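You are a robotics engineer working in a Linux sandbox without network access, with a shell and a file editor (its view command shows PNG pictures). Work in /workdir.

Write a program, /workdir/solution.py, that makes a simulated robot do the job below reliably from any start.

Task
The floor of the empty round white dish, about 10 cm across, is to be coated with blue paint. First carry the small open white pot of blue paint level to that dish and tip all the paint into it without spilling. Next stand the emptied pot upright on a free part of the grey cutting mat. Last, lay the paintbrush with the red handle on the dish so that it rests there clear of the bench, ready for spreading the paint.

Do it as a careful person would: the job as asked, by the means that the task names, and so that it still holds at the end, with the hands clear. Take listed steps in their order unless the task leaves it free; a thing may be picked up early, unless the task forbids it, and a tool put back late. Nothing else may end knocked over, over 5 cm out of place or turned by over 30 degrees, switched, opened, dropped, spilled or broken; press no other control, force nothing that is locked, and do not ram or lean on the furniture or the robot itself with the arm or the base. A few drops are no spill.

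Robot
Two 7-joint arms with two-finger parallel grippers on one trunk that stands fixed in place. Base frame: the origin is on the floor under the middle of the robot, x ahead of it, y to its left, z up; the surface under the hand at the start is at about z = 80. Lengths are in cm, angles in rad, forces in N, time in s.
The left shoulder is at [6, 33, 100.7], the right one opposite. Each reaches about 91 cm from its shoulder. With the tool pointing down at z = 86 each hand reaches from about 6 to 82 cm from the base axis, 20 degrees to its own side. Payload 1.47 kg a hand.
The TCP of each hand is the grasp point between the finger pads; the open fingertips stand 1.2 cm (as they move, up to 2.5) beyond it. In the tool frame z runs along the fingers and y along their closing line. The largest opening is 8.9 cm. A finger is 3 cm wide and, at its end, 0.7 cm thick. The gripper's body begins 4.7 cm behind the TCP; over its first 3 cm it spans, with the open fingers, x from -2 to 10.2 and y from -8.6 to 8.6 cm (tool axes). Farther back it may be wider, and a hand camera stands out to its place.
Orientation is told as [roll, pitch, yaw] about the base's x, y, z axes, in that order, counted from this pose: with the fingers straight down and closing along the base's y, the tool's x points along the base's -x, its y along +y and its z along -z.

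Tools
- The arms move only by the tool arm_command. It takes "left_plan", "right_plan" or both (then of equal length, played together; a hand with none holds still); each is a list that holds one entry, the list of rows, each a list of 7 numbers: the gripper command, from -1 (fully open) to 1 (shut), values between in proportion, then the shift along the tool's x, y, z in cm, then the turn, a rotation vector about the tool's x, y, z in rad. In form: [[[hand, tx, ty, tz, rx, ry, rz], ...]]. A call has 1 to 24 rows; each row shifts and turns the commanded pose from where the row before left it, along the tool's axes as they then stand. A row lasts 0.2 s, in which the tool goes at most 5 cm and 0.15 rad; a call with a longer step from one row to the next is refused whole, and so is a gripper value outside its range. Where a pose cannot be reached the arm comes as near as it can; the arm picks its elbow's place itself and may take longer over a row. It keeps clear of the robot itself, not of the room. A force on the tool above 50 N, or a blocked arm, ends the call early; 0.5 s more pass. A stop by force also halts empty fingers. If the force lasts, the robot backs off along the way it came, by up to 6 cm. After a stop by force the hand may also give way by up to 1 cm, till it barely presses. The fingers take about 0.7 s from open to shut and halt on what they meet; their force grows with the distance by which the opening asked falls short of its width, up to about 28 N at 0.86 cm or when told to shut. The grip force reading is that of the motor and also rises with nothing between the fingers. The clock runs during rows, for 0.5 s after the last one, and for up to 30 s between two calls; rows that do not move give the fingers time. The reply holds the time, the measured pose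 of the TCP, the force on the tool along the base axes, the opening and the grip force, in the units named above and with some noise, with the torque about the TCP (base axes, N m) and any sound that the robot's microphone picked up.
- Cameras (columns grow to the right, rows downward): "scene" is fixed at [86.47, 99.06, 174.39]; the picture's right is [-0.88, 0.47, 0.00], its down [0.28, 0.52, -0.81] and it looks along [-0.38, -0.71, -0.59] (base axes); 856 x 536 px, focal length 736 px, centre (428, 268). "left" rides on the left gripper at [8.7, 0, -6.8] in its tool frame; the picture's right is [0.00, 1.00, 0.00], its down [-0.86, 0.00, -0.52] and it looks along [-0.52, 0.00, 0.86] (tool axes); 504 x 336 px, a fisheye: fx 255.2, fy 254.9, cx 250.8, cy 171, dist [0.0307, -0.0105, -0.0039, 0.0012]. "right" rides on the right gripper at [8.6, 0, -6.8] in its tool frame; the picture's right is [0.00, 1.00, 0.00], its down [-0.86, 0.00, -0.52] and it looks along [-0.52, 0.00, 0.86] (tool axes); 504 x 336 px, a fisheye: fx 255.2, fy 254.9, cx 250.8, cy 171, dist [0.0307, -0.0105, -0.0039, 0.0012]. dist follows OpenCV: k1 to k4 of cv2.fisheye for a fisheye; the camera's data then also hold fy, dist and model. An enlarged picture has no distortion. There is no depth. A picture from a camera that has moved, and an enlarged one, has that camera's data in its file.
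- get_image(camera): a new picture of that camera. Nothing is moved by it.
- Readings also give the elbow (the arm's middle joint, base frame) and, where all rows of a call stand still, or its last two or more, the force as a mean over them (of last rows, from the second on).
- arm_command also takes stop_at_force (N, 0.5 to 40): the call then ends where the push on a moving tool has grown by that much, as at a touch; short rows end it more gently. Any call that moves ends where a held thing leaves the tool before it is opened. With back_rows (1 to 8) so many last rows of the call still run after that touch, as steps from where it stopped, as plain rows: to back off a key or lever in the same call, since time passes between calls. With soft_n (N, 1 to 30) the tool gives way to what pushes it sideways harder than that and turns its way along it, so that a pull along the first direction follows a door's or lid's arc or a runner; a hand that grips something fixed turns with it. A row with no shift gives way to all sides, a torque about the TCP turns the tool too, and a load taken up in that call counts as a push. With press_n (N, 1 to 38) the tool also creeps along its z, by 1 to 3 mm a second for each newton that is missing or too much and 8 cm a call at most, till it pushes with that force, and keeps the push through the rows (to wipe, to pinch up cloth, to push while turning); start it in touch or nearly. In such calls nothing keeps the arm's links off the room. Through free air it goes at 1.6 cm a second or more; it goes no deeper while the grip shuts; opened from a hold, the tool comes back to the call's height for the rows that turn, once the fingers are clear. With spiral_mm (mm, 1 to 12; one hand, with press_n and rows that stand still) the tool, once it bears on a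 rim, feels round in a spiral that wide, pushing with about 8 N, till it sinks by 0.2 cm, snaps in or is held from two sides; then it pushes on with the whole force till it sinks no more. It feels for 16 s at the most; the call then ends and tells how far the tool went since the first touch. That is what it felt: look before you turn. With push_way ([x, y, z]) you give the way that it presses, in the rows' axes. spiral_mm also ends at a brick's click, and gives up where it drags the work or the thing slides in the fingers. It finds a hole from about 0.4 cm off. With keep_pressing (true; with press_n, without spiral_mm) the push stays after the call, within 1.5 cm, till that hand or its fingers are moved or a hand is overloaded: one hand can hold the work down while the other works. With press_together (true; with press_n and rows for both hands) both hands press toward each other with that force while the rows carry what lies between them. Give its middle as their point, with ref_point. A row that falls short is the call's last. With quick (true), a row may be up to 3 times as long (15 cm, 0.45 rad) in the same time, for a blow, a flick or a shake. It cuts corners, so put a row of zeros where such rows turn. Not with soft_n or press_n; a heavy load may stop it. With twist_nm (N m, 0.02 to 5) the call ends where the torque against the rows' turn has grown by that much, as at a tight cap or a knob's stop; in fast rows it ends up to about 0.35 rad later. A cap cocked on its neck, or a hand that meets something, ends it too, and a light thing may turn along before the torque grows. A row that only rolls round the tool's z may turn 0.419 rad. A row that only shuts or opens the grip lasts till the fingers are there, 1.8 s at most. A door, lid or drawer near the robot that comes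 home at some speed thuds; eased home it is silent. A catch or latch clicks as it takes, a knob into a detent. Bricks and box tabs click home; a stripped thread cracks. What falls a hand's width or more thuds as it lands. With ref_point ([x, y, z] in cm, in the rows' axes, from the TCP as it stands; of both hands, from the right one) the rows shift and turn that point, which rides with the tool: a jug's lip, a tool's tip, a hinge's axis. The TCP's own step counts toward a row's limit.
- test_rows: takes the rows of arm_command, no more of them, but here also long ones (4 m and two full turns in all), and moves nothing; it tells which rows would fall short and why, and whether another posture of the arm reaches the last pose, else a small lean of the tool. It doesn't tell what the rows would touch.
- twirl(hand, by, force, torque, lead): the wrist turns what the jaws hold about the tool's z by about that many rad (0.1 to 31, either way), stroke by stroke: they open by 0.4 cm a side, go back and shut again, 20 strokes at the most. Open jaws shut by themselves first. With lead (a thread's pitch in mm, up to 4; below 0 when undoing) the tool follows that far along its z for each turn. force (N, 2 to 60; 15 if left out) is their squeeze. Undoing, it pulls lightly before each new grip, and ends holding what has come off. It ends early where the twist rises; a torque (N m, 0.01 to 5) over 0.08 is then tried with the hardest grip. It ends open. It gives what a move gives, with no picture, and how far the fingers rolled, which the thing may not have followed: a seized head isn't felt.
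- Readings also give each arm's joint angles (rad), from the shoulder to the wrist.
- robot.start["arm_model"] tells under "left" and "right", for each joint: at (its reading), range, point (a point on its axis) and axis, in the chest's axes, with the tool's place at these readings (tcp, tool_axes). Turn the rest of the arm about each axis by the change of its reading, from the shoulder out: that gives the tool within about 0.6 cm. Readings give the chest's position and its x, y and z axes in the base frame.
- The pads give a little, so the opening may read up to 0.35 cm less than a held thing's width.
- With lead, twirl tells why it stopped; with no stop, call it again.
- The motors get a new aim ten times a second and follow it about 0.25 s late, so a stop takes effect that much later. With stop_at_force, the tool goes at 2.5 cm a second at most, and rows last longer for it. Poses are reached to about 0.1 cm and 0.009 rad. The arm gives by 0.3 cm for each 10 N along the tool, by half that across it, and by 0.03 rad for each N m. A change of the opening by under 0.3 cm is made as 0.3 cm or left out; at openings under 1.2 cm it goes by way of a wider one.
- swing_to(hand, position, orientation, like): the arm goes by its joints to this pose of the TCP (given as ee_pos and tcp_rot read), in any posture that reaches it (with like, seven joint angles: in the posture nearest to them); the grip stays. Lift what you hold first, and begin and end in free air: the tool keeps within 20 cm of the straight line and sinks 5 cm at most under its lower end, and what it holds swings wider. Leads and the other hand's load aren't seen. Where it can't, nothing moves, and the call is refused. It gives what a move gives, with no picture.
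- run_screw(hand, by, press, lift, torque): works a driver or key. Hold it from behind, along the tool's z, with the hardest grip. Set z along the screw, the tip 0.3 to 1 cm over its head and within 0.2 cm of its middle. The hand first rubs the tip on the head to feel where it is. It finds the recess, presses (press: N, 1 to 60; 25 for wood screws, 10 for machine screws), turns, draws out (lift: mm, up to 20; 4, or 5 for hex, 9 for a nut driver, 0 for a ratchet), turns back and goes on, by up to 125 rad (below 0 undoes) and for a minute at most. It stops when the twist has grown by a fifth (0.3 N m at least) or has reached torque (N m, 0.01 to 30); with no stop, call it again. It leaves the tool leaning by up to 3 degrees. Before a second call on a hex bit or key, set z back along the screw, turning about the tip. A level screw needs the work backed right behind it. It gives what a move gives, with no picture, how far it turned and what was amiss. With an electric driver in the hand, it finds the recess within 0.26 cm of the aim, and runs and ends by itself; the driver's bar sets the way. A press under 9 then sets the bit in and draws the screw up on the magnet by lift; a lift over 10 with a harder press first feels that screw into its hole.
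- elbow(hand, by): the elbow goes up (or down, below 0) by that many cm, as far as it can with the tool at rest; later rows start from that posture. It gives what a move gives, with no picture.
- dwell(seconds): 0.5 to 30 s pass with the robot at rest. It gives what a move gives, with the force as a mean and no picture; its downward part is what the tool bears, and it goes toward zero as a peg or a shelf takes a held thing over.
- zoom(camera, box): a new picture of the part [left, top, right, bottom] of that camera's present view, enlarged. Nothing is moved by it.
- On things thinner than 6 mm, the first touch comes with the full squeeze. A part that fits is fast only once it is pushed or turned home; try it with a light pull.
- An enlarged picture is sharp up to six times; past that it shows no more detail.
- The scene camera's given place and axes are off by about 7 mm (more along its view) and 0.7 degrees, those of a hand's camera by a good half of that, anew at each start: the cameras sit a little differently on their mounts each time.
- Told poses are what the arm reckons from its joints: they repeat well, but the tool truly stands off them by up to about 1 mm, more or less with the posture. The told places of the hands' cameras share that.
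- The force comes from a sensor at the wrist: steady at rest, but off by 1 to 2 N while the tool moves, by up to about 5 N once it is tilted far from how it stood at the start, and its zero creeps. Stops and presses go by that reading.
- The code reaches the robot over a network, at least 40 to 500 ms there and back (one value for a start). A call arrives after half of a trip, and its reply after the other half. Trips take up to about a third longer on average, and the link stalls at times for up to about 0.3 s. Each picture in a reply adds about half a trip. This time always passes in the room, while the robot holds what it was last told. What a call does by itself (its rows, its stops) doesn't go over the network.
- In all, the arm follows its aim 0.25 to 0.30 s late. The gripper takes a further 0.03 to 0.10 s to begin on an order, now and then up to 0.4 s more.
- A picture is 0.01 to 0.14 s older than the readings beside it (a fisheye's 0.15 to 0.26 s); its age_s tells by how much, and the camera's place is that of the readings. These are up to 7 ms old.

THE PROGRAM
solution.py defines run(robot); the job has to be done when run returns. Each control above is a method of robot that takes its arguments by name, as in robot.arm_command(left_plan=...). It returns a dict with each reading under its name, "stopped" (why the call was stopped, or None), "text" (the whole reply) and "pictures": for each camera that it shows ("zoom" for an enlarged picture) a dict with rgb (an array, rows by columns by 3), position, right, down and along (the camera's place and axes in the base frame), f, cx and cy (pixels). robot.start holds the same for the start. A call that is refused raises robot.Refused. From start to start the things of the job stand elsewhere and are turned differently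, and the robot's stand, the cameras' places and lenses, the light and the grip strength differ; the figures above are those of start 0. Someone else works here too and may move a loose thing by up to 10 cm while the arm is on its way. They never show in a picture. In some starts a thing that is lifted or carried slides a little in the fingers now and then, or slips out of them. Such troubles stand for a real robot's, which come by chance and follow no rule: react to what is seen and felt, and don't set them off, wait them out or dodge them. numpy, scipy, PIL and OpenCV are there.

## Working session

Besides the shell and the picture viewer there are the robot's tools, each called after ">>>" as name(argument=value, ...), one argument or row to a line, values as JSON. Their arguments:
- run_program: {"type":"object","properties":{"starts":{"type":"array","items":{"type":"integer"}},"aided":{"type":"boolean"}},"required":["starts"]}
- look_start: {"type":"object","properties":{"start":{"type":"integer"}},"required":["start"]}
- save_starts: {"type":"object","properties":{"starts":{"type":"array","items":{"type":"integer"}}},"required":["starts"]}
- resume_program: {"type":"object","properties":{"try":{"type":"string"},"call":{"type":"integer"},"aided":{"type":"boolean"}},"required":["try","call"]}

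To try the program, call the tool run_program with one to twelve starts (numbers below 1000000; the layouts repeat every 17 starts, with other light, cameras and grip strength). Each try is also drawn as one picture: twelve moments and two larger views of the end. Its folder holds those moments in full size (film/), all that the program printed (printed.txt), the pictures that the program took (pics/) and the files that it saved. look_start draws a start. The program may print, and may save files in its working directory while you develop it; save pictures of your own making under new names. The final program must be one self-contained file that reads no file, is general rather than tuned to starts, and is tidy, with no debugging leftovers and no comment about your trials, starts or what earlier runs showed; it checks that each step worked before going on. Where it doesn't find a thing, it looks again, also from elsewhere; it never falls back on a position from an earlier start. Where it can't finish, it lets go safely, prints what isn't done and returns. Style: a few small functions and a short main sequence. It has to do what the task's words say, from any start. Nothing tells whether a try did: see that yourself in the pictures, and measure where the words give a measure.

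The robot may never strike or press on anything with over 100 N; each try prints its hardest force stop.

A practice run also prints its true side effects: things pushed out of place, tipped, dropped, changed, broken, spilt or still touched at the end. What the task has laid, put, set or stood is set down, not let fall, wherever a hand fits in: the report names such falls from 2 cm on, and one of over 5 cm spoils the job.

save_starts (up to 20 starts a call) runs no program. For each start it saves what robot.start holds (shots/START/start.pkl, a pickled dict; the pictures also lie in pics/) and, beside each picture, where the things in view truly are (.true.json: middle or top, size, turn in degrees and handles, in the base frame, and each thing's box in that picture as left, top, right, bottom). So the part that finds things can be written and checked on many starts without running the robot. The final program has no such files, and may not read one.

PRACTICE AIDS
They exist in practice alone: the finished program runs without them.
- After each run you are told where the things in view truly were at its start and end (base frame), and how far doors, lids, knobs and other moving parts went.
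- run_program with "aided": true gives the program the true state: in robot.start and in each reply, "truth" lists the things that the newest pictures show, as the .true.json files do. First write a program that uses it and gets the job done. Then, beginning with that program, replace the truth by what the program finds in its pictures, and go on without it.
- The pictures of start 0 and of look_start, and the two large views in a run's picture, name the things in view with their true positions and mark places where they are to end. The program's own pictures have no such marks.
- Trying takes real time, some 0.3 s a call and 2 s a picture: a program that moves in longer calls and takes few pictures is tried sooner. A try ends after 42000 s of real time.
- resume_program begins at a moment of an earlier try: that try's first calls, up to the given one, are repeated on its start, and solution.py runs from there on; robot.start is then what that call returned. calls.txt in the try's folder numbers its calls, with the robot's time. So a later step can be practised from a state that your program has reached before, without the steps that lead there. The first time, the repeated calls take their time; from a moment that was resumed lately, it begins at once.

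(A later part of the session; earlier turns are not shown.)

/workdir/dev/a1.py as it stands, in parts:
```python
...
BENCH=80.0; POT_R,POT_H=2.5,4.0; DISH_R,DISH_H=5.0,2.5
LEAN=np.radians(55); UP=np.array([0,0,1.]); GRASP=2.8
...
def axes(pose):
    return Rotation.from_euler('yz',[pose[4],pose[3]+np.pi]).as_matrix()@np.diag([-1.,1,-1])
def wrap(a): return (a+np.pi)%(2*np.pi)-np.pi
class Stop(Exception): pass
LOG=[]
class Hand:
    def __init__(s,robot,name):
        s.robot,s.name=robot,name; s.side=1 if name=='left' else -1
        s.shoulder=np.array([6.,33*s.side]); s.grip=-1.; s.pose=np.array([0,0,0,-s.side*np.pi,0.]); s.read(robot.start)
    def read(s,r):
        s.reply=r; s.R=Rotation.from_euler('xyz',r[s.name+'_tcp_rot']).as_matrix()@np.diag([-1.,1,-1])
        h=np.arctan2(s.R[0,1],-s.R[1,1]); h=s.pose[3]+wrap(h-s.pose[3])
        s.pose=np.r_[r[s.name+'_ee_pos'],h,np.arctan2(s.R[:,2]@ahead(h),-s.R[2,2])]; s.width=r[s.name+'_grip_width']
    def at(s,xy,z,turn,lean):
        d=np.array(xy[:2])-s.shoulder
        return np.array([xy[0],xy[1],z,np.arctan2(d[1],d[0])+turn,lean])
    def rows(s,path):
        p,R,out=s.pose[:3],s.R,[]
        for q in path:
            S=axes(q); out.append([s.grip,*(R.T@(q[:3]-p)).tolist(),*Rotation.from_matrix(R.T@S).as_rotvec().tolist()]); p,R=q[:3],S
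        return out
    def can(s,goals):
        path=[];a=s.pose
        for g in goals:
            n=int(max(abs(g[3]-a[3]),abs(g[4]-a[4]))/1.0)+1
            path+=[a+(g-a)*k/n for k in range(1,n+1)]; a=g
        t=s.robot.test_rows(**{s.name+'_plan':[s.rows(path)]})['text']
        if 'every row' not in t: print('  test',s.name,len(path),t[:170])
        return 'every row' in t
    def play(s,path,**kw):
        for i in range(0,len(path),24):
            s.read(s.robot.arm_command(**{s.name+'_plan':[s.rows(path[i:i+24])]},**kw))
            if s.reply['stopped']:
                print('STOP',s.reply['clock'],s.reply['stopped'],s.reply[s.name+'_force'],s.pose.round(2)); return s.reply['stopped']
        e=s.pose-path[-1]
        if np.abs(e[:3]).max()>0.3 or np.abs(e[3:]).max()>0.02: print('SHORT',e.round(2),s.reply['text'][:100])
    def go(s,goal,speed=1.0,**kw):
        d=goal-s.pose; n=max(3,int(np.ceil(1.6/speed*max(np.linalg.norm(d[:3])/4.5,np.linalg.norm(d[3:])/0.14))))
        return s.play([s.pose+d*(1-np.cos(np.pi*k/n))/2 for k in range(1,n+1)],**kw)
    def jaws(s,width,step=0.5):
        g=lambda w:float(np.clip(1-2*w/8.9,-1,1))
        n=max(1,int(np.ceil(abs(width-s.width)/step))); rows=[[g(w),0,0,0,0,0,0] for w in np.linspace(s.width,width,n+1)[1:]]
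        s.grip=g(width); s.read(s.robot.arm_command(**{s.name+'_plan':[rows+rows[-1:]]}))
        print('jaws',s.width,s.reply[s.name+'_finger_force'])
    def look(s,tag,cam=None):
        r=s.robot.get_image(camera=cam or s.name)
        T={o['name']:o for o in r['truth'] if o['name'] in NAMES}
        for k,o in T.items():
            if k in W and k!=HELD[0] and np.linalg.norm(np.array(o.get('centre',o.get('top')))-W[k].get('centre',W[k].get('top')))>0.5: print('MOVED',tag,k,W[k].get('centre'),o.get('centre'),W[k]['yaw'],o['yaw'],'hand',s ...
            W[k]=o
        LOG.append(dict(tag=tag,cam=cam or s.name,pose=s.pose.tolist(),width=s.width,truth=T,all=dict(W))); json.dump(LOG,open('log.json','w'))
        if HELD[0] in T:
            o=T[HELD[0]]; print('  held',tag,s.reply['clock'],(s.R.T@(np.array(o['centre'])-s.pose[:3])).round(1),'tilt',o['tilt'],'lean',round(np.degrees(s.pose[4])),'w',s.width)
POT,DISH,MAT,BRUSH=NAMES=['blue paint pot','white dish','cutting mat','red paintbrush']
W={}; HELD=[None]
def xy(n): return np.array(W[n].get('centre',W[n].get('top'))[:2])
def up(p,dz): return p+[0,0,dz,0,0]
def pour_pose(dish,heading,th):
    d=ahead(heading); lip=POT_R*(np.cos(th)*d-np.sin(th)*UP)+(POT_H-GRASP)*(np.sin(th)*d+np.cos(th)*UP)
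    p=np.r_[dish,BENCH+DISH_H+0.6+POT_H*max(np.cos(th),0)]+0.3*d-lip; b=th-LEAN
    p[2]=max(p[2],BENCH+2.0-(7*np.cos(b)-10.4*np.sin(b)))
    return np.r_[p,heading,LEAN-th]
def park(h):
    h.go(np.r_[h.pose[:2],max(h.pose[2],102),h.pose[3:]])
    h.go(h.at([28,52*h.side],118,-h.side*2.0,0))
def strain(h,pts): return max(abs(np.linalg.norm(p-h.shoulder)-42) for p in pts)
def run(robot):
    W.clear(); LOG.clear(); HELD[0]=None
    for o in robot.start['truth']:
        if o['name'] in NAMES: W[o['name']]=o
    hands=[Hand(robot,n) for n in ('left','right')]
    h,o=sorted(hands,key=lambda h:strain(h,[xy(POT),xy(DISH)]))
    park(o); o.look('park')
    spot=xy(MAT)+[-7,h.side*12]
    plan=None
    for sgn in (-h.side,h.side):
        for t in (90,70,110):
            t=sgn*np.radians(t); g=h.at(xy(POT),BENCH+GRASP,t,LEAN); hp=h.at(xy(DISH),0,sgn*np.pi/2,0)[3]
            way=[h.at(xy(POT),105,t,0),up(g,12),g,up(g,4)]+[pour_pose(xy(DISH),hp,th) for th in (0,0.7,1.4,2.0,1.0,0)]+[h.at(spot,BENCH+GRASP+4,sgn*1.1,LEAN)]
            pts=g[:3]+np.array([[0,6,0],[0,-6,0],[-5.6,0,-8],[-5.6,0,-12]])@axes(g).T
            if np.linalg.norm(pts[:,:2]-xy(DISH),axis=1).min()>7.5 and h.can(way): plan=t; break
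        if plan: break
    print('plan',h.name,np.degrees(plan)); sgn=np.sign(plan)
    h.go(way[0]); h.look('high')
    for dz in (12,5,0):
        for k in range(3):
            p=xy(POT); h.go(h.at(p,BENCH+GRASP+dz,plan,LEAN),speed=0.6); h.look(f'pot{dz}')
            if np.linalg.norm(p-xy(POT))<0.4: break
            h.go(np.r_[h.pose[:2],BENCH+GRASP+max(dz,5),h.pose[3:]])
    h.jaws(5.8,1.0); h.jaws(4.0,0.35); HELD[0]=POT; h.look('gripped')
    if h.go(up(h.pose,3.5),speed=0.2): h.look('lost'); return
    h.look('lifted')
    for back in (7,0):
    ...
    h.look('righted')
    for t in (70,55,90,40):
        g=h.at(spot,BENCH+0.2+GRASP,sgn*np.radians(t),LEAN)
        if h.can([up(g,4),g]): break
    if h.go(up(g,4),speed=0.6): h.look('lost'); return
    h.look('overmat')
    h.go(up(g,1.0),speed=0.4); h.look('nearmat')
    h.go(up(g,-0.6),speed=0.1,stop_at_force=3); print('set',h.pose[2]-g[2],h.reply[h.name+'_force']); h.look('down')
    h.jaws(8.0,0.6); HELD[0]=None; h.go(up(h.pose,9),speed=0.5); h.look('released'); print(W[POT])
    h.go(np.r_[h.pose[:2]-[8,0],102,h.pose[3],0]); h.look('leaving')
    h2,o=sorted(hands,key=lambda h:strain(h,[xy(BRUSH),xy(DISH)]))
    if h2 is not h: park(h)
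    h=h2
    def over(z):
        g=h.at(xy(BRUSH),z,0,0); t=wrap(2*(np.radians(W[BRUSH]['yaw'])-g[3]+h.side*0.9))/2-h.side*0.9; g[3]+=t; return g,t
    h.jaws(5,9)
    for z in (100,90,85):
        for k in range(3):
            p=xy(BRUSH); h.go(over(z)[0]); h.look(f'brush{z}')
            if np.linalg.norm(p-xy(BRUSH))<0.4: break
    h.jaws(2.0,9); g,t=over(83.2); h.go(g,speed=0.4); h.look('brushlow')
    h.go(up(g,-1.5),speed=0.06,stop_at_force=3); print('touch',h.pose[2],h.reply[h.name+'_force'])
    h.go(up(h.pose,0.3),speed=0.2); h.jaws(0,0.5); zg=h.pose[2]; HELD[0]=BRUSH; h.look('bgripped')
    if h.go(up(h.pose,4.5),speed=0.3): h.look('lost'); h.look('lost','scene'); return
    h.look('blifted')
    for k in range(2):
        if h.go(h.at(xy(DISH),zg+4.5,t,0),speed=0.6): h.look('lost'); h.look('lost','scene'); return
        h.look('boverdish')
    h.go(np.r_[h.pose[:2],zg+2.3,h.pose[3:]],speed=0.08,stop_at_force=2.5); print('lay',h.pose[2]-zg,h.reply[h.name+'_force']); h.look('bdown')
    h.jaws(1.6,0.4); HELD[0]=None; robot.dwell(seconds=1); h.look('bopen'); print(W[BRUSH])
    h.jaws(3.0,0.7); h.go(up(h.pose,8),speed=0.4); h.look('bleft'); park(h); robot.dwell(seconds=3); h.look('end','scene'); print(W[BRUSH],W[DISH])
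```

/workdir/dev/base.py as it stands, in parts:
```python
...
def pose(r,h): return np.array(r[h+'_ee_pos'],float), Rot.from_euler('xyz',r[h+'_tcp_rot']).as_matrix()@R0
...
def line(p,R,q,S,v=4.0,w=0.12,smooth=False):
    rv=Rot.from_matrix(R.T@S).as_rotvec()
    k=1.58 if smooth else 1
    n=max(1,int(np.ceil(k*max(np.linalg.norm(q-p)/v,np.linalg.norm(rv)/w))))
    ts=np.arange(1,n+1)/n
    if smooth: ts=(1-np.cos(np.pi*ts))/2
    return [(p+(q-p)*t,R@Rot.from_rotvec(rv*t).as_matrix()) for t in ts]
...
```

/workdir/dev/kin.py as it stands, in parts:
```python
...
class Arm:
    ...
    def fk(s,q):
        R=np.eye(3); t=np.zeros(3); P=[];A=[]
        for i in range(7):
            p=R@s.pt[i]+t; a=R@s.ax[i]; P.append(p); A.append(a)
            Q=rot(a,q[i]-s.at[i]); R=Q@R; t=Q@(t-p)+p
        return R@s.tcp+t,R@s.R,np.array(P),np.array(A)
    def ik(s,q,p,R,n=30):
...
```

View /workdir/runs/004_start0/film.png

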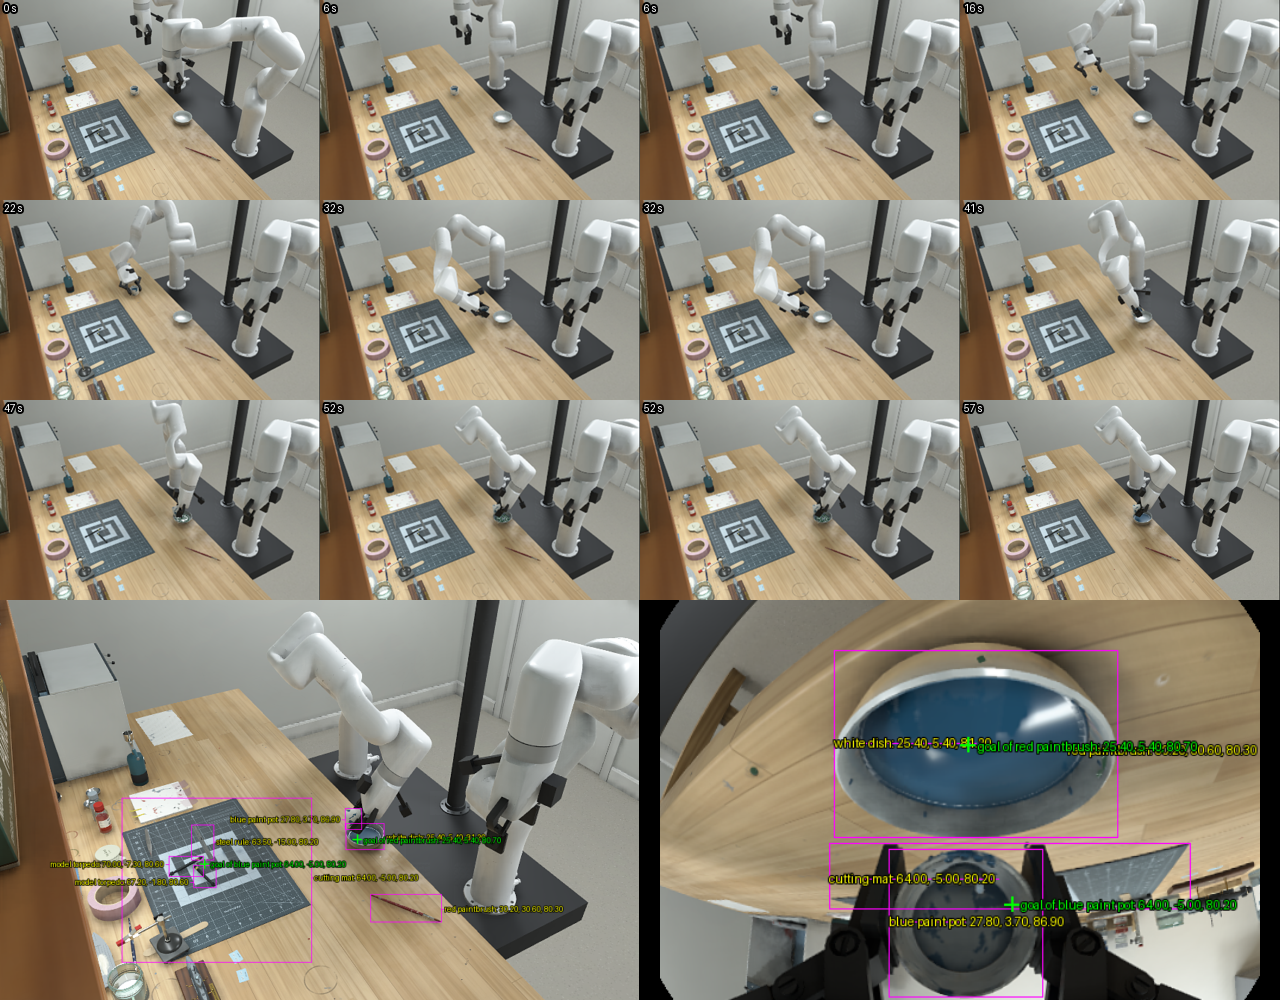

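```bash
cd /workdir; ls runs/004_start0 runs/004_start0/film; tail -8 runs/004_start0/calls.txt
```

```text
runs/004_start0:
calls.txt
film
film.png
log.json
pics
printed.txt
solution.py

runs/004_start0/film:
00_0s.png
01_6s.png
02_6s.png
03_16s.png
04_22s.png
05_32s.png
06_32s.png
07_41s.png
08_47s.png
09_52s.png
10_52s.png
11_57s.png
23 41.0 s arm_command
24 41.2 s get_image
25 46.8 s arm_command
26 46.9 s get_image
27 52.5 s arm_command
28 52.7 s get_image
29 56.4 s dwell
30 56.6 s get_image
```

```bash
cd /workdir; sed '/^def run/,$d' dev/a1.py > solution.py; cat >> solution.py <<'E'
def run(robot):
    robot.start=robot.dwell(seconds=0.5)
    h=Hand(robot,'right'); dish=np.array([25.4,5.4]); hp=h.pose[3]
    print(h.pose,h.reply['right_joint angles']); h.grip=1-2*4.0/8.9
    path=[pour_pose(dish,hp,t) for t in np.linspace(1.2,2.0,25)[1:]]
    print(robot.test_rows(right_plan=[h.rows(path)])['text'])
    print(robot.test_rows(right_plan=[h.rows(path[11::12])])['text'])
    h.play(path); print(h.reply['text'])
E
```

```text
(no output)
```

>>> resume_program(
  try="runs/004_start0",
  call=25,
)

```text
start 0: the program ran to its end; ended at 54 s after 4 calls; force stops 0; side effects: blue pot tipped; blue pot is still touched; picture: runs/005_start0/film.png
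truly, at the start (base frame, cm): blue paint pot middle [37.5, -29.5, 82.0], turned -106.0 degrees; white dish middle [25.4, 5.4, 81.2], turned 12.0 degrees; cutting mat top [64.0, -5.0, 80.2], turned -90.0 degrees; red paintbrush middle [30.2, 30.6, 80.3], turned 122.0 degrees
truly, at the end (base frame, cm): blue paint pot middle [27.9, 3.7, 86.9], turned -103.0 degrees; white dish middle [25.4, 5.4, 81.2], turned 12.0 degrees; cutting mat top [64.0, -5.0, 80.2], turned -90.0 degrees; red paintbrush middle [30.2, 30.6, 80.3], turned 122.0 degrees; model torpedo middle [67.2, -1.8, 80.6], turned -77.0 degrees; steel rule middle [63.5, -15.0, 80.2], turned -90.0 degrees; model torpedo middle [70.0, -7.3, 80.6], turned -165.0 degrees
truly, parts that move: airbrush trigger slides from 0 (shut) to 4 (open) mm: -0 at the start, -0 to -0 on the way, -0 at the end; tweezers leg turns from 4 (shut) to 0 (open) degrees: 4.2 at the start, 4.2 to 4.2 on the way, 4.2 at the end
[26.9         4.61       86.57        2.67654735 -0.2410036 ] [2.908, -0.187, -1.723, 2.316, -0.557, 0.895, -1.117]
every row is in reach
right hand would fall short: row 1, 2 (row 1: joint 1 at its end (1 is at the shoulder); short by 0.6 cm and 0.192 rad; no clear posture reaches the last pose from here; it does with the tool turned by [0.122, 0.227, 0.0] rad about the base axes)
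SHORT [ 1.74 -1.31 -0.67 -0.    0.51] clock: 53.8
left_ee_pos: [27.99, 51.99, 118.02]
left_tcp_rot: [0.0, 0.005, 1.852]
left_force: [0.0, 
clock: 53.8
left_ee_pos: [27.99, 51.99, 118.02]
left_tcp_rot: [0.0, 0.005, 1.852]
left_force: [0.0, -0.1, -0.1]
left_ft_torque: [0.03, -0.01, 0.0]
left_grip_width: 8.89
left_finger_force: 0.0
left_joint angles: [0.12, -0.66, -0.471, 1.904, -0.286, 1.831, -1.628]
left_elbow: [-7.88, 37.08, 126.69]
right_ee_pos: [26.92, 4.2, 86.76]
right_tcp_rot: [0.026, -0.527, -0.483]
right_force: [-0.1, 0.2, -0.2]
right_ft_torque: [-0.03, -0.03, -0.03]
right_grip_width: 4.82
right_finger_force: 26.7
right_joint angles: [3.063, -0.667, -1.6, 2.243, -1.161, 1.447, -0.614]
right_elbow: [24.6, -29.18, 123.6]
right joints allow a turn about the tool's z of: [3.665, -2.443]
chest position: [-0.01, -0.01, 100.69]
chest axes: [[1.0, 0.0, 0.0], [0.0, 1.0, 0.0], [0.0, 0.0, 1.0]]
```

```bash
cd /workdir; cat > dev/k2.py <<'E'
exec(open('dev/base.py').read()); exec(open('dev/kin.py').read())
np.set_printoptions(precision=2,suppress=True,linewidth=200)
st=pickle.load(open('shots/11/start.pkl','rb')); arm=Arm(st,'right')
Q=np.array([[-0.051, 0.063, -0.492, 2.229, 0.962, 1.381, -2.318],[-0.162, 0.206, -0.37, 2.26, 1.038, 1.306, -2.47],[-0.176, 0.335, -0.346, 2.255, 1.108, 1.265, -2.585],[-0.173, 0.244, -0.358, 2.26, 1.056, 1.292, -2.505],[0.082, 0.11, -0.099, 2.409, 0.749, 1.388, -2.646],
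[0.173, -0.197, 0.019, 2.576, 0.555, 1.059, -2.344],[0.194, -0.311, 0.154, 2.642, 0.375, 0.922, -2.089],[0.182, -0.393, 0.335, 2.704, 0.175, 0.817, -1.803],[0.127, -0.414, 0.559, 2.721, -0.063, 0.784, -1.489],[0.023, -0.365, 0.834, 2.683, -0.328, 0.85, -1.136],[-0.087, -0.187, 1.108, 2.581, -0.635, 1.079, -0.761],[-0.01, 0.239, 1.218, 2.438, -0.955, 1.587, -0.391]])
def sim(a,b):
    q=a; p,R=arm.fk(a)[:2]; p2,R2=arm.fk(b)[:2]
    for P,S in line(p,R,p2,R2,0.5,0.02): q,ok=arm.ik(q,P,S)
    return q
for a,b in zip(Q,Q[1:]): print(b,sim(a,b)-b)
a=np.array([2.908, -0.187, -1.723, 2.316, -0.557, 0.895, -1.117]); b=np.array([3.063, -0.667, -1.6, 2.243, -1.161, 1.447, -0.614]); print(b,sim(a,b)-b)
# start 0 path
exec(open('dev/a1.py').read().split('def run')[0])
class F: start=pickle.load(open('shots/0/start.pkl','rb'))
h=Hand(F,'right'); arm=Arm(F.start,'right'); q=arm.at
pot=[37.5,-29.5]; dish=np.array([25.4,5.4]); t=np.pi/2; g=h.at(pot,82.8,t,LEAN); hp=h.at(dish,0,t,0)[3]
a=h.pose
for b in [h.at(pot,105,t,0),up(g,12),g,up(g,3.5)]+[pour_pose(dish,hp,x) for x in (0,.5,1.2,1.45,2)]:
    for k in np.linspace(0,1,20): c=a+(b-a)*k; q,ok=arm.ik(q,c[:3],axes(c))
    a=b; print(q,ok)
E
python3 dev/k2.py
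```

```text
[-0.16  0.21 -0.37  2.26  1.04  1.31 -2.47] [ 0.1   0.01 -0.11 -0.    0.02  0.02 -0.01]
[-0.18  0.34 -0.35  2.25  1.11  1.26 -2.58] [ 0.  0. -0. -0.  0.  0. -0.]
[-0.17  0.24 -0.36  2.26  1.06  1.29 -2.5 ] [ 0.  0. -0.  0.  0.  0. -0.]
[ 0.08  0.11 -0.1   2.41  0.75  1.39 -2.65] [ 0.02  0.   -0.02 -0.    0.    0.   -0.  ]
[ 0.17 -0.2   0.02  2.58  0.56  1.06 -2.34] [-0. -0.  0. -0.  0.  0. -0.]
[ 0.19 -0.31  0.15  2.64  0.38  0.92 -2.09] [-0. -0.  0.  0.  0.  0. -0.]
[ 0.18 -0.39  0.34  2.7   0.17  0.82 -1.8 ] [-0. -0.  0.  0.  0. -0. -0.]
[ 0.13 -0.41  0.56  2.72 -0.06  0.78 -1.49] [-0.01 -0.    0.01  0.    0.   -0.   -0.  ]
[ 0.02 -0.36  0.83  2.68 -0.33  0.85 -1.14] [-0.01 -0.    0.01  0.    0.   -0.   -0.  ]
[-0.09 -0.19  1.11  2.58 -0.64  1.08 -0.76] [-0.05 -0.03  0.05  0.    0.03 -0.02 -0.02]
[-0.01  0.24  1.22  2.44 -0.95  1.59 -0.39] [ 0.01 -0.01 -0.02  0.    0.   -0.01 -0.  ]
[ 3.06 -0.67 -1.6   2.24 -1.16  1.45 -0.61] [-0.01  0.17 -0.07  0.01  0.11 -0.14 -0.06]
[ 0.73 -0.64 -0.46  2.3  -0.27  1.43 -1.29] True
[ 1.   -0.8  -1.32  2.5   0.17  1.17 -1.88] True
[ 1.3  -0.8  -1.76  2.56  0.08  0.91 -2.07] True
[ 1.2  -0.78 -1.62  2.56  0.11  0.99 -2.02] True
[ 2.65 -0.91 -1.87  2.16  0.05  1.02 -1.91] True
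[ 2.64 -0.5  -1.73  2.28 -0.06  0.87 -1.72] True
[ 3.02 -0.12 -1.85  2.32 -0.48  0.86 -1.17] True
[ 3.05 -0.69 -1.63  2.22 -1.15  1.44 -0.63] False
[ 3.05 -1.22 -1.58  2.15 -1.46  2.4  -0.21] False
```

```bash
cd /workdir; python3 - <<'E'
s=open('dev/a1.py').read()
model='''
class Model:
    def __init__(s,start,name):
        m=start['arm_model'][name]; s.at=np.array(m['at']); s.low,s.high=np.array(m['range']).T
        s.points=np.array(m['point'])+start['chest position']; s.spins=np.array(m['axis'])
        s.tcp=np.array(m['tcp'])+start['chest position']; s.tool=np.array(m['tool_axes']).T
    def forward(s,q):
        R,t,P,A=np.eye(3),np.zeros(3),[],[]
        for point,spin,turn in zip(s.points,s.spins,Rotation.from_rotvec(s.spins*(q-s.at)[:,None]).as_matrix()):
            P.append(R@point+t); A.append(R@spin); t=t+R@(point-turn@point); R=R@turn
        return R@s.tcp+t,R@s.tool,np.array(P),np.array(A)
    def solve(s,q,pose,n=12):
        S=axes(pose)
        for _ in range(n):
            p,R,P,A=s.forward(q); e=np.r_[(pose[:3]-p)/30,Rotation.from_matrix(S@R.T).as_rotvec()]
            J=np.vstack([np.cross(A,p-P).T/30,A.T])
            if np.abs(e).max()<5e-3:
                cols=np.linalg.norm(P[4:,None,:2]-[[0,0],[6,33],[6,-33]],axis=2).min()
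                return q,min(np.minimum(q-s.low,s.high-q).min(),3*np.linalg.svd(J)[1][-1]-0.2,(cols-11)/15,(P[4,2]-BENCH-8)/10)
            d=J.T@np.linalg.solve(J@J.T+1e-3*np.eye(6),e); q=q+d*min(1,0.4/np.abs(d).max())
        return q,-1
    def track(s,q,way):
        worst=9
        for a,b in zip(way,way[1:]):
            n=int(max(np.abs((b-a)/[5,5,5,.2,.2])))+1
            for k in range(1,n+1):
                q,m=s.solve(q,a+(b-a)*k/n); worst=min(worst,m)
                if worst<0: return q,worst
        return q,worst
'''
s=s.replace('class Stop(Exception): pass',model)
s=s.replace("s.grip=-1.; s.pose=","s.grip=-1.; s.model=Model(robot.start,name); s.pose=")
s=s.replace("    def rows(s,path):",'''    def posture(s,pose):
        az=s.at(pose,0,0,0)[3]; down=np.r_[pose[:4],0]
        q,_=s.model.solve(np.array([-s.side*az,0,0,2,0,1.3,s.side*(pose[3]-az)]),down,40)
        return s.model.track(q,[down,pose])[0]
    def swing(s,pose):
        q=s.posture(pose); s.pose[3]=pose[3]
        s.read(s.robot.swing_to(hand=s.name,position=pose[:3].tolist(),orientation=[0,float(pose[4]),float(wrap(pose[3]+np.pi))],like=q.tolist()))
        print('swing',s.reply['stopped'],q.round(2),s.reply[s.name+'_joint angles'])
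    def margin(s,way): return s.model.track(np.array(s.reply[s.name+'_joint angles']),[s.pose]+way)[1]
    def rows(s,path):''')
s=s.replace("h.go(h.at([28,52*h.side],118,-h.side*2.0,0))","h.swing(h.at([30,55*h.side],112,-h.side*1.57,0))")
a=s.index("    h,o=sorted(hands,key=lambda h:strain(h,[xy(POT),xy(DISH)]))"); b=s.index("    for dz in (12,5,0):")
s=s[:a]+'''    import time; t0=time.process_time(); plans=[]
    for h in hands:
      spot=xy(MAT)+[-7,h.side*12]
      for sgn in (-h.side,h.side):
        for t in (90,65,115):
            t=sgn*np.radians(t); g=h.at(xy(POT),BENCH+GRASP,t,LEAN); hp=h.at(xy(DISH),0,sgn*np.pi/2,0)[3]
            way=[up(g,16),g,up(g,4)]+[pour_pose(xy(DISH),hp,th) for th in (0,0.7,1.4,2.0,1.0,0)]+[h.at(spot,BENCH+GRASP+4,sgn*1.1,LEAN)]
            pts=g[:3]+np.array([[0,6,0],[0,-6,0],[-5.6,0,-8],[-5.6,0,-12]])@axes(g).T
            if np.linalg.norm(pts[:,:2]-xy(DISH),axis=1).min()>7.5: plans.append((h.model.track(h.posture(way[0]),way)[1]+0.05*(sgn==-h.side),h,t,way))
    print([(round(m,2),h.name[0],round(np.degrees(t))) for m,h,t,w in plans if m>0],round(time.process_time()-t0,1))
    m,h,plan,way=max(plans,key=lambda p:p[0]); o=hands[1-hands.index(h)]; sgn=np.sign(plan); spot=xy(MAT)+[-7,h.side*12]
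    park(o); o.look('park')
    h.swing(way[0]); h.can(way[1:]); h.look('high')
'''+s[b:]
s=s.replace("    h.jaws(5,9)\n","    h.jaws(5,9); h.swing(over(100)[0])\n")
s=s.replace("if HELD[0] in T:\n            o=T[HELD[0]]; print(","if HELD[0] in T:\n            o=T[HELD[0]]; rel=np.r_[s.R.T@(np.array(o['centre'])-s.pose[:3]),(o['tilt']+(np.degrees(s.pose[4]-LEAN) if HELD[0]==POT else 0))/10]\n            if 'gripped' in tag or np.abs(rel-HELD[1]).max()>0.25: HELD[1]=rel; print(")
s=s.replace("HELD=[None]","HELD=[None,None]").replace("        print('jaws',s.width,s.reply[s.name+'_finger_force'])\n","")
s=s.replace("print('STOP',s.reply['clock'],s.reply['stopped'],s.reply[s.name+'_force'],s.pose.round(2)); return","('as was asked' in s.reply['stopped']) or print('STOP',s.reply['clock'],s.reply['stopped'],s.reply[s.name+'_force'],s.pose.round(2),s.width); return")
s=s.replace("        print('swing',s.reply['stopped'],q.round(2),s.reply[s.name+'_joint angles'])\n","        if s.reply['stopped'] or np.abs(q-s.reply[s.name+'_joint angles']).max()>0.3: print('swing',s.reply['stopped'],q.round(2),s.reply[s.name+'_joint angles'])\n")
s=s.replace("; print(W[POT])","").replace("; print(W[BRUSH])","").replace("; print(W[BRUSH],W[DISH])","")
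open('dev/a2.py','w').write(s); open('solution.py','w').write(s)
E
```

```text
(no output)
```

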